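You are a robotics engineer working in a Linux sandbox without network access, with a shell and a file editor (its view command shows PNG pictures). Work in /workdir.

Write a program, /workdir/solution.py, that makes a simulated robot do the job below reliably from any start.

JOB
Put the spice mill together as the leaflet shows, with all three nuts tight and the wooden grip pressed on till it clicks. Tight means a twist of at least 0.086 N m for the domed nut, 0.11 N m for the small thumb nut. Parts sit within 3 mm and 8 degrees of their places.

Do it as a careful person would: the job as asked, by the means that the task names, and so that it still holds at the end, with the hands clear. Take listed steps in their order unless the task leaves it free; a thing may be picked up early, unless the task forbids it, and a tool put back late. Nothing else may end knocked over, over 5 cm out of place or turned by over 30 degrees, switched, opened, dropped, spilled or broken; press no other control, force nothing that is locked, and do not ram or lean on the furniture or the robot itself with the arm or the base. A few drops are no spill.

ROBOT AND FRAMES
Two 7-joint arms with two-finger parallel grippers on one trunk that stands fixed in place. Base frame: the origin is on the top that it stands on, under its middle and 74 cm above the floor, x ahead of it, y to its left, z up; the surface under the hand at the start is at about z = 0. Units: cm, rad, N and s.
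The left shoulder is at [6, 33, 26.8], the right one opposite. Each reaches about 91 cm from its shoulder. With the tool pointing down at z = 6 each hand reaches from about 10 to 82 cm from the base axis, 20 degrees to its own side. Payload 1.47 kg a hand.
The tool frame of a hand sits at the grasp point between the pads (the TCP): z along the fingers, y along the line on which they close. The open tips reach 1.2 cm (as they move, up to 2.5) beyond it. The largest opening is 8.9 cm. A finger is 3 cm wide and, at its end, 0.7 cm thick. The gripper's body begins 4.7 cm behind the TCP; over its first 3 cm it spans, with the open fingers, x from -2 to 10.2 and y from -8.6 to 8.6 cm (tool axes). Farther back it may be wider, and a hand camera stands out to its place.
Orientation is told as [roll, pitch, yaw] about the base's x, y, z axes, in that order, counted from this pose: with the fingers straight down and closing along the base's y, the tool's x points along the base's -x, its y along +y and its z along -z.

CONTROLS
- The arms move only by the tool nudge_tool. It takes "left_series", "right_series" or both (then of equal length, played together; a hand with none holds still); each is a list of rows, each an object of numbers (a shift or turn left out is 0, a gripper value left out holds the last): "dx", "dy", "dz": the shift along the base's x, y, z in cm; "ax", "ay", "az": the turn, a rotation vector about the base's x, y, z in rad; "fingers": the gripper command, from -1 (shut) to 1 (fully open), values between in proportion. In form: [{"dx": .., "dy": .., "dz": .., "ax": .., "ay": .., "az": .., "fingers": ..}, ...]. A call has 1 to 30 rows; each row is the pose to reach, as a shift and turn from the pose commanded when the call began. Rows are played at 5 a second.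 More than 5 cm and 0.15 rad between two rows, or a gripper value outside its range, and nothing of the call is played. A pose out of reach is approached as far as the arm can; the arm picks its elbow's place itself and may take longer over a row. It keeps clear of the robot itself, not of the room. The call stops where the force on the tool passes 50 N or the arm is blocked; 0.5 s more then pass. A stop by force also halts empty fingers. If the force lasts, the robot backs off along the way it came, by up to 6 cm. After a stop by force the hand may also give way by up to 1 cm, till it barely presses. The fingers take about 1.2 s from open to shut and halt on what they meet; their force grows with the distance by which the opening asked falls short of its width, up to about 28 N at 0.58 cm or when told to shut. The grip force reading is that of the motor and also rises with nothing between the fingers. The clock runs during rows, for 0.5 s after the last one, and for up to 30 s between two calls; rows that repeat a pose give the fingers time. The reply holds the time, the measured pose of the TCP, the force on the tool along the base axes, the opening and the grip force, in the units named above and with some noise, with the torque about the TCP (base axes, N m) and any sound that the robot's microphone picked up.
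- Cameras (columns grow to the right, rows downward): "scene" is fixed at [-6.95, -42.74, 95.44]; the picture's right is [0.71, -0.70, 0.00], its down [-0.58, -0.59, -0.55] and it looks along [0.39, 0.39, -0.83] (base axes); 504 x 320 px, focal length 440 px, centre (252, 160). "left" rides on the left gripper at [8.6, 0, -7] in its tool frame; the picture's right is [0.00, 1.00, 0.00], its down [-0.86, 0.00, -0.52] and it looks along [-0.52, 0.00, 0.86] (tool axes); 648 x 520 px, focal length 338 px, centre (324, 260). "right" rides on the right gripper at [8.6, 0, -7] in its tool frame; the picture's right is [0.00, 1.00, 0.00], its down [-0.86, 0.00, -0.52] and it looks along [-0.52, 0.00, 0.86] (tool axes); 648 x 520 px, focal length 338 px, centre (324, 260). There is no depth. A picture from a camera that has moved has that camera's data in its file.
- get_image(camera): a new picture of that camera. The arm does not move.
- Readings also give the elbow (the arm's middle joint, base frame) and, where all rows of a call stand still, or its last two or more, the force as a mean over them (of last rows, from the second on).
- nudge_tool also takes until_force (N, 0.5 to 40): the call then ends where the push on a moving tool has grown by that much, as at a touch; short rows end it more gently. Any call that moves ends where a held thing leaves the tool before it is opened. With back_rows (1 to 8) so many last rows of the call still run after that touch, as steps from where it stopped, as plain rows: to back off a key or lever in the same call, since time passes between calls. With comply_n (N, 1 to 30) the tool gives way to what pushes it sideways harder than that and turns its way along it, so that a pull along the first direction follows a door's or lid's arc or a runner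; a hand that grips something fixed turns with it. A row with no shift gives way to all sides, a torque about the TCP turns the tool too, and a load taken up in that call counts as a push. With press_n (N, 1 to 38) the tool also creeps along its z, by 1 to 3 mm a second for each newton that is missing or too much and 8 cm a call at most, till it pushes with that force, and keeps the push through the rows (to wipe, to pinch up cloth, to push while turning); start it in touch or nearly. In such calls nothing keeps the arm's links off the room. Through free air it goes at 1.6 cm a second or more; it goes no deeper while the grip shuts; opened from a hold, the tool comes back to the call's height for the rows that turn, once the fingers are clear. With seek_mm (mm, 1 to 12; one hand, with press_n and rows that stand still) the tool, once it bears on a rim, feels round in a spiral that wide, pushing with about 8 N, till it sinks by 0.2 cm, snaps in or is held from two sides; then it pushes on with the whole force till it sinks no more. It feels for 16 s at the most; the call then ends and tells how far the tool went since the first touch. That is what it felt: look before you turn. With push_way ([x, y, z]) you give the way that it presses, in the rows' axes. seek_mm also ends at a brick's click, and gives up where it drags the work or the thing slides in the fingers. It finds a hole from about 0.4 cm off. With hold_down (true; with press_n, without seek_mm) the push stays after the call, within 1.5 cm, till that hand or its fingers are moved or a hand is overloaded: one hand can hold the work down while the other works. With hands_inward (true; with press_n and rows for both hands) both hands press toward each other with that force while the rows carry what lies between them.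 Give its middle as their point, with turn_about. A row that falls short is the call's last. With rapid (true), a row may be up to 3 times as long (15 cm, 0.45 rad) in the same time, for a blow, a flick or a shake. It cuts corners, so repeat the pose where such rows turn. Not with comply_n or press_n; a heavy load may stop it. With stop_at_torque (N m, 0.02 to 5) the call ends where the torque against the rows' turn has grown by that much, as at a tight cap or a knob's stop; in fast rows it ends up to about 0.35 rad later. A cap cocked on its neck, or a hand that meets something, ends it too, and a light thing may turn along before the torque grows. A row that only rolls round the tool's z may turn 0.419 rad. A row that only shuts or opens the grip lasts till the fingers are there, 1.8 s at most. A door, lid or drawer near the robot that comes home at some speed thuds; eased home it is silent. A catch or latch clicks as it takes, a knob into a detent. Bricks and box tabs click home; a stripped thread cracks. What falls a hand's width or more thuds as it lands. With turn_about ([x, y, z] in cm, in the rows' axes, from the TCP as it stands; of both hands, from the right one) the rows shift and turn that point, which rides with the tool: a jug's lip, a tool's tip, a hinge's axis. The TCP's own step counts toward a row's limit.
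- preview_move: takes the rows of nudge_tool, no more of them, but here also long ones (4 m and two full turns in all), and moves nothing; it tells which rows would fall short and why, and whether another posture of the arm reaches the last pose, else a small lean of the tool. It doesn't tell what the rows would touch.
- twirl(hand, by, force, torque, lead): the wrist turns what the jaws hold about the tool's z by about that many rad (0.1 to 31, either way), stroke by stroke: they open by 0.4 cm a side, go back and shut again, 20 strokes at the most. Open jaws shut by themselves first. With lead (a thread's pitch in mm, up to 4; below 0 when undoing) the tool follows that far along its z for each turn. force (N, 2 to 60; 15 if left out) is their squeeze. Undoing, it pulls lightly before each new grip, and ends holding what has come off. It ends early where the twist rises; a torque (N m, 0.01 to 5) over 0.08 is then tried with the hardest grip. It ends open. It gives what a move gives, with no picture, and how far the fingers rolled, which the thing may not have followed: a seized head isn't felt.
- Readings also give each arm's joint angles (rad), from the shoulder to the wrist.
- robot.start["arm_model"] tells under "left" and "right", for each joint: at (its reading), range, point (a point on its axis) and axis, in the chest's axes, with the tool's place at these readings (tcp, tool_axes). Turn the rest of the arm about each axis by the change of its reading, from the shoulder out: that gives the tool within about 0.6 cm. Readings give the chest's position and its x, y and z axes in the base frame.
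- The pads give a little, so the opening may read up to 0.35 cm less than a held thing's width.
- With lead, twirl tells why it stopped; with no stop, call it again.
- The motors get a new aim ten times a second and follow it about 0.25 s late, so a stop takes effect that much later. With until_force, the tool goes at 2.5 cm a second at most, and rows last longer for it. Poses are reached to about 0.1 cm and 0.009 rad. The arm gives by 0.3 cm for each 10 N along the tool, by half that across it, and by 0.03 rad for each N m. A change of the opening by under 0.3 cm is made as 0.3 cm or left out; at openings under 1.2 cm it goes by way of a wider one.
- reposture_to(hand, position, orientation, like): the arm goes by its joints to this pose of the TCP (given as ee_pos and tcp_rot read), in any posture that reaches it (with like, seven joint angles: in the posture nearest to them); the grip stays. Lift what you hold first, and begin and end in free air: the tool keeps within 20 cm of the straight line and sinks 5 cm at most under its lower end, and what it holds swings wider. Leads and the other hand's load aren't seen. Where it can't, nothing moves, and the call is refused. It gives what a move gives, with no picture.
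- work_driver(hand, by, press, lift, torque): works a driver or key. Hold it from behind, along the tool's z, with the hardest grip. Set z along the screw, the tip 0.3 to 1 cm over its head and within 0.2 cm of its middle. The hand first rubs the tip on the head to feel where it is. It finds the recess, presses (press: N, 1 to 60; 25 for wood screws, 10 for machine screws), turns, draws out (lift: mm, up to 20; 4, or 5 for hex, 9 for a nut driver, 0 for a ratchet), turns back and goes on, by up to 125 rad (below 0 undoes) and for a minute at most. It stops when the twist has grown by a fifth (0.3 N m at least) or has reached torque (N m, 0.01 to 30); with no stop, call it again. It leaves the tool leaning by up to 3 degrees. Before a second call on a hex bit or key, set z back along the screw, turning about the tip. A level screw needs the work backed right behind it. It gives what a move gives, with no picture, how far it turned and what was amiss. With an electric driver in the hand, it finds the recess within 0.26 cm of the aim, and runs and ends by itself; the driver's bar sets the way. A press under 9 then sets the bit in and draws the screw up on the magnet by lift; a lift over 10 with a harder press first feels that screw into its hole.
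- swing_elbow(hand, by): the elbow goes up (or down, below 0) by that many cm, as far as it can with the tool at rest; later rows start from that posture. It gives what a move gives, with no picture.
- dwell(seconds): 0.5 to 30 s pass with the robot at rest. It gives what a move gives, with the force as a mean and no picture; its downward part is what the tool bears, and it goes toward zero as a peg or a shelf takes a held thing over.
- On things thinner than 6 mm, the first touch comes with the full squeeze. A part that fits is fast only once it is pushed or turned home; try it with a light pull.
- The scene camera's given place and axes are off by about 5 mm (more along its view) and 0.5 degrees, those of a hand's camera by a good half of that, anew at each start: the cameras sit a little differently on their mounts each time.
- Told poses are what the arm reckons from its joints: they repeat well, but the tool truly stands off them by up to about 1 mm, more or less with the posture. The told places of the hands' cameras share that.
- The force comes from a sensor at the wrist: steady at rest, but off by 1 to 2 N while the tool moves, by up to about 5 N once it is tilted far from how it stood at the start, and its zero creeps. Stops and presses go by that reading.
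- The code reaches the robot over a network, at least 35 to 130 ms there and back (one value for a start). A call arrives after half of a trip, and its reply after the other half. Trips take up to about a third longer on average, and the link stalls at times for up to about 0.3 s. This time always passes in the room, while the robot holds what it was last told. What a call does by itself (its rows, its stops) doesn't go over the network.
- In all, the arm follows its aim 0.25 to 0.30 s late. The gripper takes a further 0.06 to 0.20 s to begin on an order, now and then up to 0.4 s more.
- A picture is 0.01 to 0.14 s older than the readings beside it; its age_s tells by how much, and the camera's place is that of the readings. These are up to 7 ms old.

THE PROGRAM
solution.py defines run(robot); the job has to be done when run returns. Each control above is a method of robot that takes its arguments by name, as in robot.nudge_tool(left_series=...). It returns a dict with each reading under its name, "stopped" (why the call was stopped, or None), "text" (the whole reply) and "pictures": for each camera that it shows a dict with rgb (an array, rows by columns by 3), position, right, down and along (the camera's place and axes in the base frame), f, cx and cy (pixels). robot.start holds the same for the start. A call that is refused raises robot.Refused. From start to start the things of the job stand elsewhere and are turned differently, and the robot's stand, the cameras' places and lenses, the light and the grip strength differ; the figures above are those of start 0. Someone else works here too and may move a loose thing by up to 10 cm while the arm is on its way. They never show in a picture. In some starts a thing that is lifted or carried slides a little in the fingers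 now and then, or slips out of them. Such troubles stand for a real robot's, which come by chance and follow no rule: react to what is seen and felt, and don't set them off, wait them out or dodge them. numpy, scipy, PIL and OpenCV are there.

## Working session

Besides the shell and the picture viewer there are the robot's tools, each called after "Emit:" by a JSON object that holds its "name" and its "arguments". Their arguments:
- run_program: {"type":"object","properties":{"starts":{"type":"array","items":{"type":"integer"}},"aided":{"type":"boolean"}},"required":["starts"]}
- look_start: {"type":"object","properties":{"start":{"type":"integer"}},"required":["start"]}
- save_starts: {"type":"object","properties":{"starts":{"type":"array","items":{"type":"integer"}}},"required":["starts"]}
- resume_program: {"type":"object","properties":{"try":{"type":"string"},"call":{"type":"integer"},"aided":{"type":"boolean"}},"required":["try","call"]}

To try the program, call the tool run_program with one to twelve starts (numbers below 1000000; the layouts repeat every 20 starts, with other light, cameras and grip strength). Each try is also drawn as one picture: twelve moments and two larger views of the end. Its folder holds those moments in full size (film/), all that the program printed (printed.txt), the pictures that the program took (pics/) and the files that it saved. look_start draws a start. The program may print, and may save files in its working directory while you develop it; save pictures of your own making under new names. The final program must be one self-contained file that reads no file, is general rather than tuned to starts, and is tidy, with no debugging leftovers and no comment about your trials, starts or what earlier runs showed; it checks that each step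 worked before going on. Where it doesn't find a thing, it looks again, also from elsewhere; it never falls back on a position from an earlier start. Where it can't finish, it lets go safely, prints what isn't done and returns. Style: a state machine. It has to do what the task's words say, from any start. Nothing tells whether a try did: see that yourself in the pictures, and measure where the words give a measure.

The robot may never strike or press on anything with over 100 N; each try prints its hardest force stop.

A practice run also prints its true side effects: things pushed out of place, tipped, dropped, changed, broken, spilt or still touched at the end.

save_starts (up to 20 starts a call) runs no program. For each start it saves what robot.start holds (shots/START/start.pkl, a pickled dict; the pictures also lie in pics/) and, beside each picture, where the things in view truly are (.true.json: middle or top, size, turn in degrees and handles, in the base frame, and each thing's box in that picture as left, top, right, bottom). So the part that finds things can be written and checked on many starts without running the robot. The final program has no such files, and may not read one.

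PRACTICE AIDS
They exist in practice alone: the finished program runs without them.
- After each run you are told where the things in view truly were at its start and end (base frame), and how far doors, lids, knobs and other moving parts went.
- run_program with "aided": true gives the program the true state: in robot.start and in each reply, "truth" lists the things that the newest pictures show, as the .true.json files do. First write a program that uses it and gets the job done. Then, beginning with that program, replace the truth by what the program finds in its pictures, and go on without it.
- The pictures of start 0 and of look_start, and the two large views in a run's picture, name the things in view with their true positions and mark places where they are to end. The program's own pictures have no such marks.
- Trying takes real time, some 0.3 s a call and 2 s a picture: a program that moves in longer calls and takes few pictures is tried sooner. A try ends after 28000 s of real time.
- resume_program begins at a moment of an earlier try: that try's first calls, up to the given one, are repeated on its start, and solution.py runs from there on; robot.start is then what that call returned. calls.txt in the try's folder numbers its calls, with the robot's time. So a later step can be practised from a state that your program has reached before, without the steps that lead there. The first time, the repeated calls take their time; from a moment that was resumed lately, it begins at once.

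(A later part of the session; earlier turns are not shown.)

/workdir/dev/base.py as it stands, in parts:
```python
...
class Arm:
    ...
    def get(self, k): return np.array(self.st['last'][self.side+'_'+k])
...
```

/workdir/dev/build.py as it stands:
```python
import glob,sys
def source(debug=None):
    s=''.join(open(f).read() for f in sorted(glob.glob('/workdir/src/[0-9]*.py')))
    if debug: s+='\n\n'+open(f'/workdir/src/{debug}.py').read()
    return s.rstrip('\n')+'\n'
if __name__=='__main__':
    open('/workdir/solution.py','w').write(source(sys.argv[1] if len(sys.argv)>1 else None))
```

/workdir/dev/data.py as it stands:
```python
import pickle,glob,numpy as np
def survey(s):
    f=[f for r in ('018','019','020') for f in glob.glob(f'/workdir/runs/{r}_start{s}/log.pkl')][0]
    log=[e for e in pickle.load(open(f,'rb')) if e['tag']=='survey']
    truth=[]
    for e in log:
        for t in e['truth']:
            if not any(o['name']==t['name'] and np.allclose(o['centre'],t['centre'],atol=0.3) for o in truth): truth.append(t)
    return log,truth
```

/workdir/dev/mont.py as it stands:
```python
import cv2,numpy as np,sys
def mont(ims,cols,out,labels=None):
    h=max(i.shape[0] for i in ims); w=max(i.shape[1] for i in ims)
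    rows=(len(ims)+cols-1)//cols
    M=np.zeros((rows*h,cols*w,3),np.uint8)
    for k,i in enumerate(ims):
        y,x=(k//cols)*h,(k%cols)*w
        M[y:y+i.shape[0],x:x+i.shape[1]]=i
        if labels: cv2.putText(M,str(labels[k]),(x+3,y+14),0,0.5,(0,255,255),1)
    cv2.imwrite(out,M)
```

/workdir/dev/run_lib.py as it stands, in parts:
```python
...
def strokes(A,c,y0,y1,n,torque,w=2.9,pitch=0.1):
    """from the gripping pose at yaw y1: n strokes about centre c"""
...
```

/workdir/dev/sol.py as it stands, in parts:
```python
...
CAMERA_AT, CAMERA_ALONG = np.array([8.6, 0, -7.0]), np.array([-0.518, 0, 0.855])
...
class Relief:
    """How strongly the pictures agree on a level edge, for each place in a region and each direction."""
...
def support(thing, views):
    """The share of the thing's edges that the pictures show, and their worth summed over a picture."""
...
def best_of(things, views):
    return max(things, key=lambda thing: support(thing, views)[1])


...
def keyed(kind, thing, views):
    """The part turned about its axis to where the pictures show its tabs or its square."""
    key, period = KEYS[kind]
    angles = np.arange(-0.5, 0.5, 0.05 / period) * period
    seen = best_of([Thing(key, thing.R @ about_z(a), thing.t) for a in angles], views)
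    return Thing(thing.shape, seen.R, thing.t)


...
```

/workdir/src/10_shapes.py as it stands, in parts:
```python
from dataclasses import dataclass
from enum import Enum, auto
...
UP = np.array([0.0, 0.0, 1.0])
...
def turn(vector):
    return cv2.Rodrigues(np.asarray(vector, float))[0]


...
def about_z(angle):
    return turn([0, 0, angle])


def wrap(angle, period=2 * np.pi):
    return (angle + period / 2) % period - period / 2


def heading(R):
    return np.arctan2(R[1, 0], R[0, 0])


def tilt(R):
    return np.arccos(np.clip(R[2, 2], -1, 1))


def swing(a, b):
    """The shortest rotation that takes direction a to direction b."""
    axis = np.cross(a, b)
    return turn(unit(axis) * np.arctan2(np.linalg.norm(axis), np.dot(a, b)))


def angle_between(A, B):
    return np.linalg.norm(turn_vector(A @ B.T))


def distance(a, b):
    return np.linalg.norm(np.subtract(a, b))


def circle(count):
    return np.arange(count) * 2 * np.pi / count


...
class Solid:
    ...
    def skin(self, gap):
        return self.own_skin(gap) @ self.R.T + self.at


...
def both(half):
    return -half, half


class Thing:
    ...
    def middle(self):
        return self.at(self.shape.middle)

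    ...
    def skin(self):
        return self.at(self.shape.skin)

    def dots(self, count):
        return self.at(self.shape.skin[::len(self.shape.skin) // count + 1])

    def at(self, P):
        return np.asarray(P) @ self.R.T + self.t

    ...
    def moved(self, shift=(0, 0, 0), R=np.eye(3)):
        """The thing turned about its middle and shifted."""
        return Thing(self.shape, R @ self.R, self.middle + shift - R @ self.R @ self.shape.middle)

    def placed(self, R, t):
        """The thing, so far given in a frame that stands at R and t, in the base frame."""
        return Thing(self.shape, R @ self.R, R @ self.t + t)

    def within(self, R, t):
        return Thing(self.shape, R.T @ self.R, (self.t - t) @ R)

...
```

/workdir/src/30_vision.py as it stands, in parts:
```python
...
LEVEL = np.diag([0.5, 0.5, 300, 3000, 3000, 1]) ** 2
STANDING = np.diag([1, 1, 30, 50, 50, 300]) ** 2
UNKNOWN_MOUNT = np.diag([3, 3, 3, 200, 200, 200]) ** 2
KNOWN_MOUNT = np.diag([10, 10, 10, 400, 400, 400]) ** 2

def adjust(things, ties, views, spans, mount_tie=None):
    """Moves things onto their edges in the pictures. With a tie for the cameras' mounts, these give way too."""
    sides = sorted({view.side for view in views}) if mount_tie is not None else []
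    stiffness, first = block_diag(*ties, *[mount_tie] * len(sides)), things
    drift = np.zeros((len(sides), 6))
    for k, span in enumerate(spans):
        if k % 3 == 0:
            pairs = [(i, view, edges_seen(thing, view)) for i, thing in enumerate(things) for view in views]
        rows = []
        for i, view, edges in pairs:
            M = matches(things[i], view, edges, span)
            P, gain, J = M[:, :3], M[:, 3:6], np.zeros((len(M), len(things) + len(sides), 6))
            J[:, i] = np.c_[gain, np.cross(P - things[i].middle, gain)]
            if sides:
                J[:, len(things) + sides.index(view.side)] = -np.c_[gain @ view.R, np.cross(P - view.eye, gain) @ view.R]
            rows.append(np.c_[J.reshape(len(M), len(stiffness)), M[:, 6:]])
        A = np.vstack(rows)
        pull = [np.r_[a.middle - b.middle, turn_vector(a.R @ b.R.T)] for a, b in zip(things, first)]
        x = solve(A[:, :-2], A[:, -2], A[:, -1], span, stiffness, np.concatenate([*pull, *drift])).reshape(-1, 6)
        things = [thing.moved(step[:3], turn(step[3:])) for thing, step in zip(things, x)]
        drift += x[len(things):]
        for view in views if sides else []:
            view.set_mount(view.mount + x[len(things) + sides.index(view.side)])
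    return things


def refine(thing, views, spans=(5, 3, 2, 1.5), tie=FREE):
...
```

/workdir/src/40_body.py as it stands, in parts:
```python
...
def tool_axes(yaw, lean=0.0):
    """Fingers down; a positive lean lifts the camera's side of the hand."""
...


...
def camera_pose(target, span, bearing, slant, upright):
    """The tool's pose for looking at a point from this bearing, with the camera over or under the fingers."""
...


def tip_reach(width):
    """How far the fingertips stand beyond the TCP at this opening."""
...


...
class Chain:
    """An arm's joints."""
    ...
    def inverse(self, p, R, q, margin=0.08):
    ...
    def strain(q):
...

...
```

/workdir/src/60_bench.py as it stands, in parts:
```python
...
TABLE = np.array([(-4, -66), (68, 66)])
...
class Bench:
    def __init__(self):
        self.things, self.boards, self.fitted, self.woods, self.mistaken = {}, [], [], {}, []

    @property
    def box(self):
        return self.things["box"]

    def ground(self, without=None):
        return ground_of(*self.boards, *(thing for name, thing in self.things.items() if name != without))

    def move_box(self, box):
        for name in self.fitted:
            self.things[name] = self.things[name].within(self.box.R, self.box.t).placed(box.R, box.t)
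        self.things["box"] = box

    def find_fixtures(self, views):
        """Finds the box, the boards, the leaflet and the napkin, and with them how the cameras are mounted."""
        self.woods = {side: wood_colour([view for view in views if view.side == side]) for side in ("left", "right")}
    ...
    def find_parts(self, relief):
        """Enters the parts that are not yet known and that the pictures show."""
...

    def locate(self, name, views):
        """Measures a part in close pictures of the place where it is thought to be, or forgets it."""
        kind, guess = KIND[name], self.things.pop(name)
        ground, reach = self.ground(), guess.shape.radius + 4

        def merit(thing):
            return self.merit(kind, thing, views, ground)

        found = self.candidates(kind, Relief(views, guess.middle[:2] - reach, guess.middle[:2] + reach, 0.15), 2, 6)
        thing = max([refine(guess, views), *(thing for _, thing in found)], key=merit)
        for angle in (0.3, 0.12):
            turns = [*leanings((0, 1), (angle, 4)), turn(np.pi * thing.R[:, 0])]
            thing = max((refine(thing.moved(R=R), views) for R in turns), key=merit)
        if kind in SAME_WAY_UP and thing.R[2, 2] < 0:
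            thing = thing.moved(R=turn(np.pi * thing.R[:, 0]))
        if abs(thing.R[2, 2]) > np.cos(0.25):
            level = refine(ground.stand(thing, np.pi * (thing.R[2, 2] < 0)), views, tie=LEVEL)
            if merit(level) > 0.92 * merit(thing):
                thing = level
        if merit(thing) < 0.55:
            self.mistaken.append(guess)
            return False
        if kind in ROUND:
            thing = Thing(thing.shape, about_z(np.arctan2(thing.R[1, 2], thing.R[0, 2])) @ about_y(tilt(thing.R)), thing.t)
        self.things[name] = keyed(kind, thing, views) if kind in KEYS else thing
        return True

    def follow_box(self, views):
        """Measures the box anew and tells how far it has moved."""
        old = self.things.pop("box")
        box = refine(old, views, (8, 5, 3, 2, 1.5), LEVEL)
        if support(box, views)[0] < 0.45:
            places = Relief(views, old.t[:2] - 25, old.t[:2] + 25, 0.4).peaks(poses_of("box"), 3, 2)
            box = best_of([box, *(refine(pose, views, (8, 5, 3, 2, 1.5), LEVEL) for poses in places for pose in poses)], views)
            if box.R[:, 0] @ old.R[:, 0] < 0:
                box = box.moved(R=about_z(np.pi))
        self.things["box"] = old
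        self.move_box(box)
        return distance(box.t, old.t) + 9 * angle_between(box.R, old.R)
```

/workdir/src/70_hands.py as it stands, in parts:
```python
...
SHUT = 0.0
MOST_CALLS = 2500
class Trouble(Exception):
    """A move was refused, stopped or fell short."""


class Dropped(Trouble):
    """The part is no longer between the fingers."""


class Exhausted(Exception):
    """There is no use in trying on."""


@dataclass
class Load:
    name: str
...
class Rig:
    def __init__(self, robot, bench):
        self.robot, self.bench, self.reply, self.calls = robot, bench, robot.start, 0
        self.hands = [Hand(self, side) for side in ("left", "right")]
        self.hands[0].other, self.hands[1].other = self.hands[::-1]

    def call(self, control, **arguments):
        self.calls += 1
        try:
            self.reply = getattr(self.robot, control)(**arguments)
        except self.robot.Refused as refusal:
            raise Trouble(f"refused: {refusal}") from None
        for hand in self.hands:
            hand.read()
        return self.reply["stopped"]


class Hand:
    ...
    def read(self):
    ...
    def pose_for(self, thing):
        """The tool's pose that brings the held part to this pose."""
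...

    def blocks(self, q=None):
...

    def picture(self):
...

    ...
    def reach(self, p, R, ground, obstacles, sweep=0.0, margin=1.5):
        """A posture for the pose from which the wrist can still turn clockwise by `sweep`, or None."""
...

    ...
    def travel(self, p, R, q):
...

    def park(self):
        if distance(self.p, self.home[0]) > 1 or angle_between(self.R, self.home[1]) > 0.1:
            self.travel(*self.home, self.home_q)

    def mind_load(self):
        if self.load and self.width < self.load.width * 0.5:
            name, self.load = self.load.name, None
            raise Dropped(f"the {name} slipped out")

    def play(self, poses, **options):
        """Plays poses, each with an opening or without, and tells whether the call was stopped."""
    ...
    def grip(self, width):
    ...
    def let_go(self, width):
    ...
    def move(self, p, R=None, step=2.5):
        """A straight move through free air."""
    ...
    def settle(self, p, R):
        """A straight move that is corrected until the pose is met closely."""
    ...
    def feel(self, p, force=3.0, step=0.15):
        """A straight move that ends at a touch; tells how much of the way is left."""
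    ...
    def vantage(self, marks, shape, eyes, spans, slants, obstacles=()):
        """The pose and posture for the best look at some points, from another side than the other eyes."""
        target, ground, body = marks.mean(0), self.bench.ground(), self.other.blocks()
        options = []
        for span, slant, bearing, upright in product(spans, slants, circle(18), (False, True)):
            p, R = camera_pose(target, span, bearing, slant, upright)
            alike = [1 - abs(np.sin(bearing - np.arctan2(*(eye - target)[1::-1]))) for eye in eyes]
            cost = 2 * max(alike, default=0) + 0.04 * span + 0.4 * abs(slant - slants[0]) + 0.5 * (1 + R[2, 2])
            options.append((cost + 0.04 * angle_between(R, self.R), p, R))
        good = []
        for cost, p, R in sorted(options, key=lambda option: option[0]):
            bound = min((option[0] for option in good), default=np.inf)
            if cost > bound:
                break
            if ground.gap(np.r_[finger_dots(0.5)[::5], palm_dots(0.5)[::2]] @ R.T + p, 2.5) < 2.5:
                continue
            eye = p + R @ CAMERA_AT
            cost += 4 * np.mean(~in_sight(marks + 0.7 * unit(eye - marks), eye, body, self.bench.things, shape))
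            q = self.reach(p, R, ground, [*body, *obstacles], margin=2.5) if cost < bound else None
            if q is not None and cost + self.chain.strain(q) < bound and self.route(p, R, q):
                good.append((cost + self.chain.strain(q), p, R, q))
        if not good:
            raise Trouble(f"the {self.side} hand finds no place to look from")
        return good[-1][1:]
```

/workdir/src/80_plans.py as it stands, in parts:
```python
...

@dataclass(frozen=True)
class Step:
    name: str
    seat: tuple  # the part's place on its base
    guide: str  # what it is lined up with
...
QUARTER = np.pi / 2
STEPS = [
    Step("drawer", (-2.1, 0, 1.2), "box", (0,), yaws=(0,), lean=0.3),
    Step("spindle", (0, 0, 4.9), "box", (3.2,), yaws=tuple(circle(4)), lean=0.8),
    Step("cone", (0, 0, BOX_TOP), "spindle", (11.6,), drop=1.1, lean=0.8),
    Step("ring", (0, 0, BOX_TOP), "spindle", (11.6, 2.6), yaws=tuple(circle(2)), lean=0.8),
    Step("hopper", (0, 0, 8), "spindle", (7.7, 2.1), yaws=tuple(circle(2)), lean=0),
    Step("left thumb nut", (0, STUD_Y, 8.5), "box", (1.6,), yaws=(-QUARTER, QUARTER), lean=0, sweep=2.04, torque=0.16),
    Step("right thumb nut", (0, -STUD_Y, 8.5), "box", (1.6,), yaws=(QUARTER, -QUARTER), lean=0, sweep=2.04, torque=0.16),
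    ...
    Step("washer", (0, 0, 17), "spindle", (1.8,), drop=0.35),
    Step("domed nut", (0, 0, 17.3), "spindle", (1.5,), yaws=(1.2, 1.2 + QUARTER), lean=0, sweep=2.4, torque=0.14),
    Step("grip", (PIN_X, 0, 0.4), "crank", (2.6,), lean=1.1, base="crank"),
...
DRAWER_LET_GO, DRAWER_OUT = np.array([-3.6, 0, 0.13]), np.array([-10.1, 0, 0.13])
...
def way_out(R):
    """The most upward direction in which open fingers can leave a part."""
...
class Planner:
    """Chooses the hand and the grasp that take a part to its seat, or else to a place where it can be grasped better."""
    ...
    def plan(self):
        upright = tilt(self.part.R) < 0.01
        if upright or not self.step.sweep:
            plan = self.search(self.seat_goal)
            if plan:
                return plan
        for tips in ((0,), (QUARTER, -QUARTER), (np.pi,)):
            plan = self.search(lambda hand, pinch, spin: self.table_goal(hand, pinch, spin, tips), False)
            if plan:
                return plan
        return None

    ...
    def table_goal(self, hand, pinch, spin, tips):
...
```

```bash
cd /workdir && cat > src/90_job.py <<'E'
# ---------------------------------------------------------------- the job

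class State(Enum):
    SURVEY = auto()
    SQUARE_BOX = auto()
    NEXT_PART = auto()
    FIND = auto()
    SEARCH = auto()
    CHOOSE = auto()
    GRASP = auto()
    SET_DOWN = auto()
    CARRY = auto()
    LINE_UP = auto()
    SLIDE_IN = auto()
    PUSH_HOME = auto()
    INSERT = auto()
    START_THREAD = auto()
    SCREW = auto()
    PRESS_ON = auto()
    RELEASE = auto()
    CHECK = auto()
    RECOVER = auto()
    FINISH = auto()


# How often a state may be entered for one part.
LIMITS = {State.SURVEY: 3, State.SQUARE_BOX: 6, State.FIND: 14, State.SEARCH: 6, State.CARRY: 12, State.LINE_UP: 12,
          State.PUSH_HOME: 4, State.SCREW: 4, State.PRESS_ON: 4, State.RECOVER: 10}

# The left hand's views of the table, mirrored for the right: the point looked at, distance, bearing and slant.
SURVEY_VIEWS = [((40, 4), 36, 3.24, 0.39), ((42, 36), 36, 4.44, 0.1), ((24, 52), 38, 5.04, 0.0),
                ((20, 22), 40, 4.64, 0.34), ((22, 24), 38, 6.24, 0.24), ((32, 22), 36, 1.36, -0.06)]


class Job:
    def __init__(self, robot):
        self.bench = Bench()
        self.rig, self.things = Rig(robot, self.bench), self.bench.things
        self.left, self.right = self.rig.hands
        self.step, self.plan, self.stage, self.views = None, None, 0, []
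        self.visits, self.failed, self.last_place, self.threaded = Counter(), [], None, False

    @property
    def hand(self):
        return self.plan.hand

    @property
    def part(self):
        return self.things[self.step.name]

    def run(self, state=State.SURVEY):
        while state is not State.FINISH:
            self.visits[state] += 1
            if self.visits[state] > LIMITS.get(state, np.inf) or self.rig.calls > MOST_CALLS:
                break
            try:
                state = getattr(self, state.name.lower())()
            except Trouble as trouble:
                print(f"{state.name}: {trouble}")
                state = State.RECOVER
        self.finish()

    # ------------------------------------------------------------ looking

    def look(self, marks, shape, count, spans, slants, views=()):
        """Adds pictures of some points from new sides, taken by the nearer hand if it can."""
        views, target = list(views), marks.mean(0)
        near = min(self.rig.hands, key=lambda hand: abs(hand.home[0][1] - target[1]))
        for _ in range(count):
            for hand in (near, near.other):
                hand.other.park()
                pose = hand.vantage(marks, shape, [view.eye for view in views], spans, slants)
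                if pose:
                    views.append(hand.picture_from(*pose))
                    break
        if not views:
            raise Trouble("no place to look from")
        return views

    def overview(self, shift):
        views = []
        for hand in self.rig.hands:
            hand.other.park()
            for (x, y), span, bearing, slant in SURVEY_VIEWS:
                p, R = camera_pose(np.array([x + shift, hand.sign * y, 0]), span, hand.sign * bearing, slant - 0.125, False)
                q = hand.reach(p, R, self.bench.ground(), hand.other.blocks())
                if q is not None:
                    views.append(hand.picture_from(p, R, q))
        return views

    def survey(self):
        self.things.clear()
        self.views = self.overview(3 * (self.visits[State.SURVEY] - 1))
        if not self.bench.find_fixtures(self.views):
            return State.SURVEY
        for view in self.views:
            (self.left if view.side == "left" else self.right).mount = view.mount
        self.bench.find_parts(Relief(self.views, *TABLE, 0.25))
        return State.SQUARE_BOX

    def find(self):
        if self.step.name not in self.things:
            return State.SEARCH
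        self.last_place, self.views = self.part.middle, []
        for count in (2, 1):
            span = 19 + self.part.shape.radius
            self.views = self.look(self.part.dots(30), self.part.shape, count, (span, span + 5), (0.7, 0.5, 0.9), self.views)
            if not self.bench.locate(self.step.name, self.views):
                return State.SEARCH
            if tilt(self.part.R) < 0.03:
                break
        return State.CHOOSE

    def search(self):
        """Looks around the place where the part was last seen, and the next time all over the table."""
        name = self.step.name
        self.things.pop(name, None)
        if self.last_place is not None:
            middle, self.last_place = self.last_place * [1, 1, 0], None
            marks = middle + [(x, y, 1.5) for x, y in product((-9, -3, 3, 9), repeat=2)]
            views = self.look(marks, None, 4, (34, 39), (0.3, 0.45))
            self.bench.find_parts(Relief(views, middle[:2] - 24, middle[:2] + 24, 0.2))
        else:
            views, across = [], 3 * (self.visits[State.SEARCH] % 3)
            for board, corner in product(self.bench.boards, [(9, 8), (9, -8), (-11, -9), (-11, 9)]):
                marks = board.t + [(corner[0] + x, corner[1] + y, 1.5) for x, y in product((-4, 4), repeat=2)]
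                views = self.look(marks, None, 1, (31 + across, 38), (0.3, 0.45), views)
            self.bench.find_parts(Relief(views, *TABLE, 0.25))
            if name not in self.things:
                self.bench.mistaken.clear()
                self.bench.find_parts_anew(Relief(views + self.overview(across - 3), *TABLE, 0.25))
        return State.FIND

    # ------------------------------------------------------------ taking a part

    def square_box(self):
        """The drawer goes in from the front, so a box that faces away is turned by its seat ring."""
        box, ground = self.bench.box, self.bench.ground()
        angle = np.clip(-heading(box.R), -1.7, 1.7)
        if abs(angle) < 0.35:
            return State.NEXT_PART
        p = box.t + UP * (BOX_TOP + 0.15 + tip_reach(6.4))
        options = [(hand, R, hand.reach(p, R, ground, hand.other.blocks(hand.other.home_q), -1.15 * angle))
                   for hand in self.rig.hands for R in map(tool_axes, circle(12))]
        hand, R, q = min((option for option in options if option[2] is not None), key=lambda option: Chain.strain(option[2]))
        hand.other.park()
        hand.travel(p + 6 * UP, R, q)
        hand.grip(7.8)
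        if self.bench.follow_box([hand.picture()]) > 1:
            return State.SQUARE_BOX
        if hand.feel(p, 5, 0.3) > 0.3:
            raise Trouble("the fingers did not get round the seat ring")
        hand.grip(SHUT)
        shift = [0, np.clip(np.mean([board.t[1] for board in self.bench.boards]) - box.t[1], -3, 3), 0]
        hand.move(hand.p + shift + 0.1 * UP, step=0.5)
        hand.move(hand.p, about_z(1.1 * angle) @ R)
        hand.grip(7.8)
        hand.move(hand.p + 8 * UP)
        self.bench.move_box(box.moved(shift, about_z(angle)))
        self.bench.follow_box(self.look(self.bench.box.dots(30), box.shape, 2, (32, 37), (0.5, 0.3)))
        return State.SQUARE_BOX

    def next_part(self):
        remaining = [step for step in STEPS if step.name not in self.bench.fitted]
        if not remaining:
            return State.FINISH
        self.step, self.plan = remaining[0], None
        self.visits, self.failed, self.last_place, self.threaded = Counter(), [], None, False
        return State.FIND

    def choose(self):
        self.plan = Planner(self.rig, self.step, self.failed).plan()
        if not self.plan:
            raise Trouble(f"no way to grasp the {self.step.name}")
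        return State.GRASP

    def grasp(self):
        plan, hand, name, width = self.plan, self.hand, self.step.name, self.plan.pinch.band.width
        p, R = plan.pinch.pose(plan.spin, self.part)
        self.failed.append((self.part.middle, R))
        above = way_out(R) * (self.part.skin[:, 2].max() - (p + tip_reach(width) * R[:, 2])[2] + 3.5)
        hand.other.park()
        hand.travel(p + above, R, plan.q)
        hand.grip(plan.opening)
        if not self.bench.confirm(name, hand.picture(), self.views):
            return State.FIND
        p, R = plan.pinch.pose(plan.spin, self.part)
        hand.settle(p + above, R)
        if hand.feel(p, 4, 0.25) > 0.25:
            raise Trouble(f"the fingers met something beside the {name}")
        hand.grip(SHUT)
        if not -0.45 < hand.width - width < 0.3:
            raise Trouble(f"the fingers did not close on the {name}")
        centred = hand.p + hand.R[:, 1] * ((p - hand.p) @ hand.R[:, 1])
        hand.load = Load(name, width, self.part.within(R, centred))
        if hand.feel(hand.p + 3.5 * UP, 12, 0.35) > 0.5:
            hand.let_go(plan.opening)
            raise Trouble(f"the {name} does not come free")
        return State.CARRY if plan.to_seat else State.SET_DOWN

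    def set_down(self):
        hand, goal = self.hand, self.plan.goal
        p, R = hand.pose_for(goal.thing)
        hand.travel(p + 5 * UP, R, goal.q)
        hand.feel(p - 0.3 * UP, 3, 0.2)
        hand.let_go(min(hand.width + 1.2, WIDEST))
        hand.move(hand.p + 5 * UP)
        return State.FIND

    # ------------------------------------------------------------ putting it in

    def target(self, height=0.0, aside=(0, 0, 0)):
        """Where the part is wanted, at some height over its seat."""
        step, base = self.step, self.things[self.step.base]
        thing = Thing(self.part.shape, self.plan.goal.thing.R, np.add(step.seat, aside)).placed(base.R, base.t).moved(height * UP)
        if step.guide == "spindle":
            spindle = self.things["spindle"]
            thing.t[:2] = spindle.at([0, 0, min(thing.middle[2], SPINDLE_TOP) - spindle.t[2]])[:2]
            if step.name == "crank":
                thing.R = about_z(wrap(heading(spindle.R) - heading(thing.R), QUARTER)) @ thing.R
        return thing

    def staged(self):
        return self.target(self.step.stages[self.stage], DRAWER_OUT * (self.step.name == "drawer"))

    def bring_helper(self, marks, poses=()):
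        """Takes the other hand to where it sees these points, clear of the working arm in the given poses."""
        hand, helper = self.hand, self.hand.other
        postures = [hand.chain.inverse(p, R, hand.q, 0) for p, R in poses]
        obstacles = [blocks for q in postures if q is not None for blocks in hand.blocks(q)]
        pose = helper.vantage(marks, self.part.shape, [hand.p + hand.R @ CAMERA_AT], (23, 27, 32), (1.05, 0.85, 1.25), obstacles)
        if pose:
            helper.grip(SHUT)
            helper.travel(*pose)

    def both_views(self):
        return [hand.picture() for hand in self.rig.hands if not hand.parked]

    def carry(self):
        hand, step, self.stage = self.hand, self.step, 0
        hand.other.park()
        staged = self.staged()
        p, R = hand.pose_for(staged)
        top = max(self.things[name].skin[:, 2].max() for name in ("box", *self.bench.fitted))
        hand.travel(p + UP * max(3, top + 2 - staged.t[2]), R, self.plan.goal.q)
        seat, _ = hand.pose_for(self.target(0, DRAWER_LET_GO * (step.name == "drawer")))
        carried, self.things[step.name] = self.part, staged
        lower = staged.dots(60)
        lower = lower[lower[:, 2] < staged.t[2] + 2.5]
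        marks = np.r_[lower, np.linspace(staged.t - 0.7 * UP, staged.t - 2 * UP, len(lower))] if step.name != "drawer" else lower
        self.bring_helper(marks, [(p, R), (seat, R), (seat, about_z(-step.sweep / 2) @ R), (seat, about_z(-step.sweep) @ R)])
        self.things[step.name] = carried
        views = self.both_views()
        if self.bench.follow_box(views) > 1.5:
            return State.CARRY
        self.measure(views)
        return State.LINE_UP

    def measure(self, views):
        """Measures the held part together with the mill, so that the cameras' errors cancel."""
        hand, load, kind = self.hand, self.hand.load, KIND[self.step.name]
        tie = grip_tie(hand.R[:, 1], self.part.R[:, 2], kind in ("hopper", "ring", "spindle"))
        slips = [(0, 0, 0)] + [(x, z, 0) for x, z in product((-0.4, 0, 0.4), (-0.4, 0.4, 0.8))] + [(0, 0, a) for a in both(0.15)]
        starts = [self.part.moved(hand.R @ [x, 0, z], turn(a * hand.R[:, 1])) for x, z, a in slips]
        part = best_of([refine(start, views, (3, 2, 1.5), tie) for start in starts], views)
        part, = self.bench.measure_mill(views, [part], [tie])
        if support(part, views)[0] < 0.35:
            raise Trouble(f"the {load.name} is not seen in the hand")
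        load.thing = (keyed(kind, part, views) if kind in KEYS else part).within(hand.R, hand.p)
        if self.step.name == "crank":
            self.things["spindle"] = keyed("spindle", self.things["spindle"], views)
        hand.read()

    def line_up(self):
        hand = self.hand
        p, R = hand.pose_for(self.staged())
        hand.move(np.array([*p[:2], hand.p[2]]), R, 1.0)
        if hand.feel(p, 3, 0.4) > 0.3:
            raise Trouble(f"the {self.step.name} touched too early")
        for _ in range(3):
            self.measure(self.both_views())
            staged = self.staged()
            miss = distance(self.part.t, staged.t) + 3 * angle_between(self.part.R, staged.R)
            hand.settle(*hand.pose_for(staged))
            if miss < 0.25:
                break
        return State.SLIDE_IN if self.step.name == "drawer" else State.INSERT

    def slide_in(self):
        hand, out = self.hand, self.hand.p
        if hand.feel(hand.pose_for(self.target(0, DRAWER_LET_GO))[0], 3, 0.2) > 0.5:
            hand.move(out, step=1.0)
            return State.LINE_UP
        hand.let_go(hand.width + 1.2)
        hand.move(hand.p + 4 * UP)
        return State.PUSH_HOME

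    def push_home(self):
        hand, seat = self.hand, self.target()
        R = seat.R @ tool_axes(self.plan.spin)
        knob = np.array([-7.0, 0, 1.0 + tip_reach(0)])
        before = self.part.at(knob - [0.9, 0, 0])
        hand.move(np.array([*before[:2], hand.p[2]]), R)
        hand.grip(SHUT)
        hand.feel(before, 3, 0.3)
        hand.feel(seat.at(knob + [0.4, 0, 0]), 2 + 2 * self.visits[State.PUSH_HOME], 0.15)
        hand.move(hand.p - seat.R[:, 0])
        hand.move(hand.p + 9 * UP)
        self.things["drawer"] = seat
        return State.CHECK

    def stir(self, radius, angle, force):
        """Moves the part about under a light push, so that it finds its hole."""
        hand, part = self.hand, self.part
        phases = [*circle(10)[1:], 0]
        poses = [hand.pose_for(Thing(part.shape, about_z(angle * np.sin(a)) @ part.R,
                                     part.t + radius * np.array([np.cos(2 * a), np.sin(2 * a), 0]) * (a > 0))) for a in phases]
        hand.play(poses, press_n=force, push_way=[0, 0, -1])

    def insert(self):
        hand, step, free = self.hand, self.step, self.hand.force[2]
        last = self.stage + 1 == len(step.stages)
        height = (self.plan.goal.drop or -0.15) if last else step.stages[self.stage + 1]
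        p, start = hand.pose_for(self.target(height))[0], hand.p
        allowed = 0.2 - min(height, 0) + (1.1 if step.sweep else 0.15 if step.name == "grip" else 0)
        force = float(np.clip(3 + free, 1.5, 8))
        for radius, angle in ((0.07, 0.05), (0.14, 0.1), (0.22, 0.16), (0.1, 0.2), (0, 0)):
            if hand.p[2] - p[2] < 0.05 or hand.feel(p) < allowed:
                if not last:
                    self.stage += 1
                    return State.LINE_UP
                return State.START_THREAD if step.sweep else State.PRESS_ON if step.name == "grip" else State.RELEASE
            if radius:
                self.stir(radius, angle * (KIND[step.name] not in ROUND), force)
                p[:2] = hand.p[:2]
        hand.move(np.array([*hand.p[:2], start[2]]), step=1.0)
        return State.LINE_UP

    def release(self):
        hand = self.hand
        if self.step.name == "crank":
            hand.move(*hand.pose_for(Thing(self.part.shape, self.bench.box.R @ self.plan.goal.thing.R, self.part.t)))
        hand.let_go(min(hand.width + 0.8, WIDEST))
        hand.feel(hand.p + 2.5 * UP, 5, 0.4)
        hand.grip(min(hand.width + 2, WIDEST))
        hand.move(hand.p + 3 * UP)
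        return State.CHECK

    # ------------------------------------------------------------ nuts and grip

    def cage_crank(self):
        """The other hand's fingers stand on both sides of the crank, so that it cannot swing."""
        helper, crank, box = self.hand.other, self.things["crank"], self.bench.box

        def pose(way):
            R = tool_axes(way + np.pi, -1.0)
            return box.t + about_z(way) @ [8.3, 0, 15.3] - tip_reach(2.2) * R[:, 2], R

        p, R = pose(heading(crank.R))
        q = helper.reach(p - 11 * R[:, 2], R, self.bench.ground(), self.hand.blocks())
        if q is None:
            raise Trouble("no way to hold the crank")
        helper.travel(p - 11 * R[:, 2], R, q)
        helper.grip(6)
        if helper.feel(p, 4, 0.4) > 0.5:
            raise Trouble("the fingers did not get round the crank")
        helper.grip(2.2)
        helper.move(*pose(heading(box.R) - QUARTER), 0.5)

    def uncage_crank(self):
        helper = self.hand.other
        helper.grip(5)
        helper.move(helper.p - 11 * helper.R[:, 2])
        self.things["crank"] = Thing(SHAPES["crank"], self.bench.box.R @ about_z(-QUARTER), self.things["crank"].t)

    def start_thread(self):
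        hand, step, nut, start = self.hand, self.step, self.part, self.hand.p
        poses = [hand.pose_for(Thing(nut.shape, about_z(-a) @ nut.R, nut.t)) for a in np.linspace(0, step.sweep, 19)[1:]]
        hand.play(poses, press_n=4, push_way=[0, 0, -1])
        if self.part.t[2] > self.target().t[2] + THREAD_STARTED[KIND[step.name]]:
            hand.move(start + 1.0 * UP, step=0.5)
            return State.LINE_UP
        hand.load, self.threaded = None, True
        return State.SCREW

    def screw(self):
        hand, step, nut = self.hand, self.step, self.part
        first = heading(self.bench.box.R @ self.plan.goal.thing.R) + self.plan.spin
        centre = self.plan.pinch.pose(self.plan.spin, Thing(nut.shape, np.eye(3), nut.t))[0]
        lowest = centre[2] - (nut.t[2] - step.seat[2])
        if distance(hand.p, centre) > 1:
            hand.travel(centre + 5 * UP, tool_axes(first), self.plan.goal.q)
            hand.grip(hand.width + 1.4)
            hand.feel(centre, 4, 0.25)
        if step.name == "domed nut":
            self.cage_crank()
        tight = False
        for _ in range(24):
            stopped = hand.play(strokes(hand, centre, first, step.sweep, self.plan.pinch.band.width + 0.7), stop_at_torque=0.08)
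            centre += [*np.clip(0.008 * hand.force[:2], -0.08, 0.08), 0]
            centre[2] = max(centre[2] - (not stopped) * PITCH * step.sweep / np.pi, lowest)
            tight = stopped and self.tighten(first - step.sweep)
            if tight:
                break
        hand.grip(self.plan.pinch.band.width + 0.8)
        hand.move(hand.p + 5 * UP)
        if step.name == "domed nut":
            self.uncage_crank()
        self.things[step.name] = self.target()
        return State.CHECK if tight else State.SCREW

    def tighten(self, last):
        """Turns on in small steps, as far as the stroke allows, until the wrist feels the twist that is asked."""
        hand = self.hand
        for _ in range(8):
            if hand.width > self.plan.pinch.band.width + 0.2 or wrap(heading(hand.R @ DOWN) - last) < -0.1:
                break
            hand.play([(hand.p, about_z(-a) @ hand.R) for a in (0.03, 0.06, 0.06, 0.06)])
            if hand.torque[2] > self.step.torque:
                return True
        return False

    def press_on(self):
        hand, self.rig.heard = self.hand, ""
        if not hand.load:
            top = self.part.at([0, 0, 3.5]) + tip_reach(0) * UP
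            R = tool_axes(heading(hand.R @ DOWN))
            hand.move(top + 4 * UP, R)
            hand.grip(SHUT)
            hand.feel(top - 0.5 * UP, 3, 0.2)
        for force in (10, 16, 22) if hand.load else (14, 22, 28, 34, 40):
            hand.feel(hand.p - (0.4 + 0.04 * force) * UP, force, 0.1)
            if "snap" in self.rig.heard or "click" in self.rig.heard:
                self.threaded = True
                break
        if hand.load:
            return State.RELEASE
        hand.move(hand.p + 5 * UP)
        return State.CHECK

    # ------------------------------------------------------------ checking and ending

    def check(self):
        step, kind = self.step, KIND[self.step.name]
        if step.sweep:
            self.bring_helper(self.part.dots(40))
        self.views = views = self.both_views()
        self.bench.follow_box(views)
        self.bench.measure_mill(views)
        seat = self.target()
        if step.name == "crank":
            seat.R = self.bench.box.R @ self.plan.goal.thing.R
        way = -seat.R[:, 0] if step.name == "drawer" else UP
        tie = np.diag([1, 1, 1, 10, 10, 300 if kind in (*ROUND, *KEYS) else 10]) ** 2
        part = best_of([refine(seat.moved(s * way), views, (3, 2, 1.5), tie) for s in (0, 0.4, 0.8, 1.2, 1.7, 2.3, 3)], views)
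        self.things[step.name] = part
        self.hand.other.park()
        if support(part, views)[0] < 0.35:
            self.threaded = False
            return State.SEARCH
        if (part.t - seat.t) @ way > 0.25 or distance(part.t, seat.t) > 0.4 or tilt(part.R) > 0.2:
            return State.PUSH_HOME if step.name == "drawer" else State.SCREW if step.sweep else State.CHOOSE
        if step.name == "grip" and not self.threaded:
            return State.PRESS_ON
        self.bench.fitted.append(step.name)
        return State.NEXT_PART

    def recover(self):
        if self.plan and self.hand.load:
            return State.CARRY if self.plan.to_seat else State.SET_DOWN
        for hand in self.rig.hands:
            if not hand.parked:
                hand.grip(min(hand.width + 0.8, WIDEST))
                hand.feel(hand.p + 5 * way_out(hand.R), 8, 0.5)
        if not self.step:
            return State.SQUARE_BOX if "box" in self.things else State.SURVEY
        return State.SCREW if self.threaded and self.step.sweep else State.FIND

    def finish(self):
        for hand in self.rig.hands:
            with suppress(Trouble):
                if hand.load:
                    self.plan.goal = Planner(self.rig, self.step, []).table_goal(hand, self.plan.pinch, self.plan.spin, TIPS)
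                    if self.plan.goal:
                        self.set_down()
            with suppress(Trouble):
                hand.park()
        undone = [step.name for step in STEPS if step.name not in self.bench.fitted]
        print(f"Not done: {', '.join(undone)}." if undone else "The spice mill is put together.")


def run(robot):
    Job(robot).run()
E
python - <<'E'
p='/workdir/src/10_shapes.py'; s=open(p).read()
s=s.replace("from dataclasses","from collections import Counter\nfrom contextlib import suppress\nfrom dataclasses")
open(p,'w').write(s)
p='/workdir/src/30_vision.py'; s=open(p).read()
s=s.replace('''def adjust(''','''def grip_tie(closing, axis, free_spin):
    """A held part may slide between the pads and pivot on them, but stays square to them."""
    across = np.cross(closing, axis)
    turns = np.outer(closing, closing) * 10 ** 2 + np.outer(across, across) * 100 ** 2
    return block_diag(np.eye(3) * 2 ** 2 + np.outer(closing, closing) * 8 ** 2,
                      turns + np.outer(axis, axis) * (10 if free_spin else 150) ** 2)


def adjust(''')
open(p,'w').write(s)
p='/workdir/src/60_bench.py'; s=open(p).read()
s=s.replace('''    def locate(self''','''    def find_parts_anew(self, relief):
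        loose = {name: self.things.pop(name) for name in KIND if name in self.things and name not in self.fitted}
        self.find_parts(relief)
        self.things.update({name: thing for name, thing in loose.items() if name not in self.things})

    def locate(self''')
s=s.replace('''    def follow_box(self''','''    def confirm(self, name, view, earlier):
        """Whether a part is still where it was measured; the new picture then goes into the measure."""
        thing = self.things[name]
        seen = refine(thing, [view], (4, 3, 2, 1.5), STANDING)
        if distance(seen.t, thing.t) > 0.4 or support(seen, [view])[0] < 0.4:
            return False
        self.things[name] = refine(thing, [view, *earlier], (3, 2, 1.5), STANDING if tilt(thing.R) > 0.01 else SHIFT_ONLY)
        return True

    def measure_mill(self, views, things=(), ties=()):
        """Measures the box, the spindle and the crank, which may shift a little, along with other things."""
        names = [name for name in ("spindle", "crank") if name in self.fitted]
        own = [self.box, *(self.things[name] for name in names)]
        own_ties = [LEVEL, STANDING, SWINGING][:len(own)]
        box, *rest = adjust([*own, *things], [*own_ties, *ties], views, (4, 3, 2, 2, 1.5, 1.5), KNOWN_MOUNT)
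        self.move_box(box)
        self.things.update(zip(names, rest))
        return rest[len(names):]

    def follow_box(self''')
open(p,'w').write(s)
p='/workdir/src/30_vision.py'; s=open(p).read()
s=s.replace('''UNKNOWN_MOUNT =''','''SHIFT_ONLY = np.diag([1, 1, 300, 3000, 3000, 3000]) ** 2
SWINGING = np.diag([1, 1, 3, 20, 20, 3]) ** 2
UNKNOWN_MOUNT =''')
open(p,'w').write(s)
p='/workdir/src/70_hands.py'; s=open(p).read()
s=s.replace('''class Exhausted(Exception):
    """There is no use in trying on."""


''','').replace('''class Dropped(Trouble):
    """The part is no longer between the fingers."""


''','').replace("raise Dropped(","raise Trouble(").replace('"""A move was refused, stopped or fell short."""','"""A step did not go as meant."""')
s=s.replace("self.reply, self.calls = robot, bench, robot.start, 0","self.reply, self.calls, self.heard = robot, bench, robot.start, 0, \"\"")
s=s.replace('''        for hand in self.hands:
            hand.read()
''','''        self.heard += str(self.reply.get("heard") or "")
        for hand in self.hands:
            hand.read()
''')
s=s.replace('''    def park(self):
        if distance(self.p, self.home[0]) > 1 or angle_between(self.R, self.home[1]) > 0.1:
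''','''    @property
    def parked(self):
        return distance(self.p, self.home[0]) < 1 and angle_between(self.R, self.home[1]) < 0.1

    def park(self):
        if not self.parked:
''')
s=s.replace('''        if not good:
            raise Trouble(f"the {self.side} hand finds no place to look from")
        return good[-1][1:]
''','''        return good[-1][1:] if good else None

    def picture_from(self, p, R, q):
        if self.width > 1:
            self.grip(0.5)
        self.travel(p, R, q)
        return self.picture()
''')
s=s.replace('''from another side than the other eyes."""''','''from another side than the other eyes, or None."""''')
open(p,'w').write(s)
p='/workdir/src/80_plans.py'; s=open(p).read()
s=s.replace('''

@dataclass(frozen=True)
class Band:''','''PITCH = 0.1
THREAD_STARTED = {"thumb nut": 0.88, "domed nut": 0.75}  # the height over its seat under which a nut has its thread
TIPS = (0, QUARTER, -QUARTER, np.pi)  # how a part may be put down


@dataclass(frozen=True)
class Band:''',1)
s=s.replace("for tips in ((0,), (QUARTER, -QUARTER), (np.pi,)):","for tips in (TIPS[:1], TIPS[1:3], TIPS[3:]):")
s=s.replace('''@dataclass
class Goal:''','''def strokes(hand, centre, first, sweep, opening):
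    """Two strokes on a nut: open, turn back to the first yaw, shut, and turn on while following the thread."""
    poses, p, yaw = [], centre.copy(), first - sweep / 2 + wrap(heading(hand.R @ DOWN) - first + sweep / 2)
    for _ in range(2):
        poses += [(p, tool_axes(yaw - 0.004), opening), (p, tool_axes(yaw), opening)]
        poses += [(p, tool_axes(a), opening) for a in np.linspace(yaw, first, int(abs(first - yaw) / 0.41) + 2)[1:]]
        poses += [(p, tool_axes(first + 0.004), SHUT), (p, tool_axes(first), SHUT)]
        turned = np.linspace(0, sweep, int(sweep / 0.41) + 2)[1:]
        poses += [(p - UP * PITCH * a / (2 * np.pi), tool_axes(first - a), SHUT) for a in turned]
        p, yaw = poses[-1][0], first - sweep
    return poses


@dataclass
class Goal:''')
open(p,'w').write(s)
E
grep -n "tight" runs/01[0-7]_start0/printed.txt | head -12; grep -n "stroke" runs/01[0-7]_start0/printed.txt | tail -4; cat dev/run_c.py | head -50
```

```text
runs/013_start0/printed.txt:23:tight t=244.7 [38.14 10.4  11.95] [ 0.    0.   -0.65] F [ 0.  -0.4  0.4] T [0.02 0.02 0.09] w 2.2 27.6
runs/013_start0/printed.txt:24:tight t=246.1 [38.11 10.41 11.95] [ 0.    0.   -0.72] F [-0.9 -1.1  1.1] T [0.02 0.1  0.01] w 2.15 28.3
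runs/013_start0/printed.txt:25:tight t=247.8 [38.12 10.39 11.95] [ 0.    0.   -0.78] F [-0.2 -0.8  0.8] T [-0.04  0.07  0.07] w 2.15 27.9
runs/013_start0/printed.txt:26:tight t=249.2 [38.13 10.37 11.95] [-0.    0.   -0.84] F [ 0.4 -0.7  0.5] T [0.04 0.07 0.19] w 2.12 27.8
runs/013_start0/printed.txt:27:tight t=250.6 [38.11 10.38 11.95] [-0.    0.   -0.89] F [-0.1  0.   0. ] T [ 0.07 -0.05  0.23] w 2.15 27.6
runs/013_start0/printed.txt:77:tight t=365.7 [38.61 -3.08 12.15] [ 0.   -0.01  2.54] F [ 0.1 -0.3  0.2] T [0.14 0.03 0.1 ] w 2.12 28.0
runs/013_start0/printed.txt:78:tight t=367.1 [38.62 -3.08 12.15] [ 0.   -0.01  2.48] F [ 0.2 -0.2  0.4] T [0.02 0.06 0.17] w 2.15 27.8
runs/013_start0/printed.txt:79:tight t=368.6 [38.61 -3.08 12.15] [ 0.   -0.    2.42] F [ 0.1 -0.1  0.3] T [0.02 0.03 0.17] w 2.15 27.8
runs/013_start0/printed.txt:80:tight t=370.0 [38.6  -3.07 12.15] [ 0.   -0.    2.36] F [-0.2 -0.6  0.4] T [0.09 0.06 0.16] w 2.15 27.7
runs/013_start0/printed.txt:81:tight t=371.4 [38.59 -3.06 12.15] [ 0.  -0.   2.3] F [-0.9 -0.8  0.7] T [ 0.13 -0.06  0.13] w 2.15 27.9
runs/013_start0/printed.txt:82:tight t=372.8 [38.58 -3.05 12.15] [ 0.   -0.    2.23] F [ 0.2 -0.6  0.5] T [0.08 0.06 0.16] w 2.2 27.8
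runs/013_start0/printed.txt:83:tight t=374.2 [38.6  -3.04 12.16] [ 0.   -0.    2.18] F [-1.  -1.1  2. ] T [-0.01  0.09  0.15] w 2.2 27.5
runs/015_start0/printed.txt:47:stroke t=581.2 [38.43  3.84 20.14] [ 0.01 -0.    0.  ] F [-0.2 -0.5  0.3] T [ 0.06 -0.07  0.07] w 2.52 27.5 stops so far: 1, the hardest at 50 N
runs/015_start0/printed.txt:52:stroke t=585.1 [38.46  3.85 20.01] [ 0.01 -0.01 -0.  ] F [2.  0.7 0.5] T [ 0.11 -0.1   0.08] w 2.61 27.9 stops so far: 1, the hardest at 50 N
runs/015_start0/printed.txt:57:stroke t=589.0 [38.5   3.88 20.03] [ 0.01 -0.01  0.  ] F [4.6 0.9 0.2] T [ 0.07 -0.18  0.08] w 2.52 28.0 stops so far: 1, the hardest at 50 N
runs/015_start0/printed.txt:62:stroke t=593.8 [38.25  3.93 19.93] [ 0.01 -0.    0.  ] F [-1.7  2.7  1.1] T [ 0.13 -0.09  0.21] w 2.61 27.7 stops so far: 1, the hardest at 50 N
def frame(a):
    a=np.array(a)/np.linalg.norm(a); k=np.cross([0,0,1],a); return rv(k/np.linalg.norm(k)*np.arccos(a[2]))
def run(robot):
    st,L,Rr=setup(robot)
    RB,B=Z(3),np.array([38.38,3.72,0])
    bp=lambda *v: B+RB@np.array(v)
    try:
        A=Rr
        A.rows([dict(az=-0.4*i) for i in range(1,6)],press_n=3); A.show('turn')
        A.grip(3.6); A.move(A.p+[0,0,8]); truth(A,'domed','iron crank')
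        Rh=RB@down(np.pi/2,0)  # camera on the -y side
        Rh=RB@rv([1.0,0,0])@down(np.pi/2)
        g=bp(0,-8.3,15.3)-Rh[:,2]*tip(4)
        goto(A,g+[0,-5,9],Rh); A.grip(4); A.move(g+[0,-3,3],Rh); fine(A,g,Rh); A.show('cage'); truth(A,'iron crank')
        A=L
        goto(A,bp(0,0,26),down(2.4)); A.grip(3.6); c=bp(0,0,20.5); fine(A,c,down(2.4)); A.show('on')
        for k in range(18):
            r=strokes(A,c,2.4,0.0,1,5,3.5); A.show('stroke'); print(Rr.get('ft_force'))
            c[:2]+=0.008*A.get('ft_force')[:2]
            if k%3==0 or abs(A.get('ft_torque')[2])>0.05: truth(A,'domed','iron crank','box')
            if abs(A.get('ft_torque')[2])>0.1: break
        for k in range(5):
            A.rows([dict(az=-0.03),dict(az=-0.06),dict(az=-0.06),dict(az=-0.06)]); A.show('tight'); print(Rr.get('ft_force'))
        A.grip(3.6); A.move(A.p+[0,0,8]); truth(A,'domed','iron crank','box','washer')
        goto(A,[30,25,30],down(0))
        A=Rr; A.grip(1.9); A.grip(3); A.move(g+[0,-3,6]); truth(A,'iron crank')
    finally:
        save(st)
```

```bash
cd /workdir && python - <<'E'
import sys; sys.path.insert(0,'dev')
from lib import *
AL=np.array([-0.518,0,0.855])
for x,y,D,yaw,lean in [(40,4,36,0.1,0.15),(42,36,36,1.3,0.45),(24,52,38,1.9,0.55),(20,22,40,1.5,0.2),(22,24,38,3.1,0.3),(32,22,36,4.5,0.6)]:
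    R=tool_axes(yaw,lean); print((np.array([x,y,0])-R@AL*D-R@CAMERA_AT).round(0),yaw,lean)
E
python - <<'E'
p='/workdir/src/80_plans.py'; s=open(p).read()
s=s.replace("sweep=2.4,","sweep=2.04,").replace("yaws=(1.2, 1.2 + QUARTER)","yaws=(1.3, 1.3 + QUARTER)")
open(p,'w').write(s)
E
```

```text
[34.  3. 25.] 0.1 0.15
[42. 37. 26.] 1.3 0.45
[23. 56. 28.] 1.9 0.55
[20. 16. 29.] 1.5 0.2
[25. 24. 28.] 3.1 0.3
[31. 17. 25.] 4.5 0.6
```

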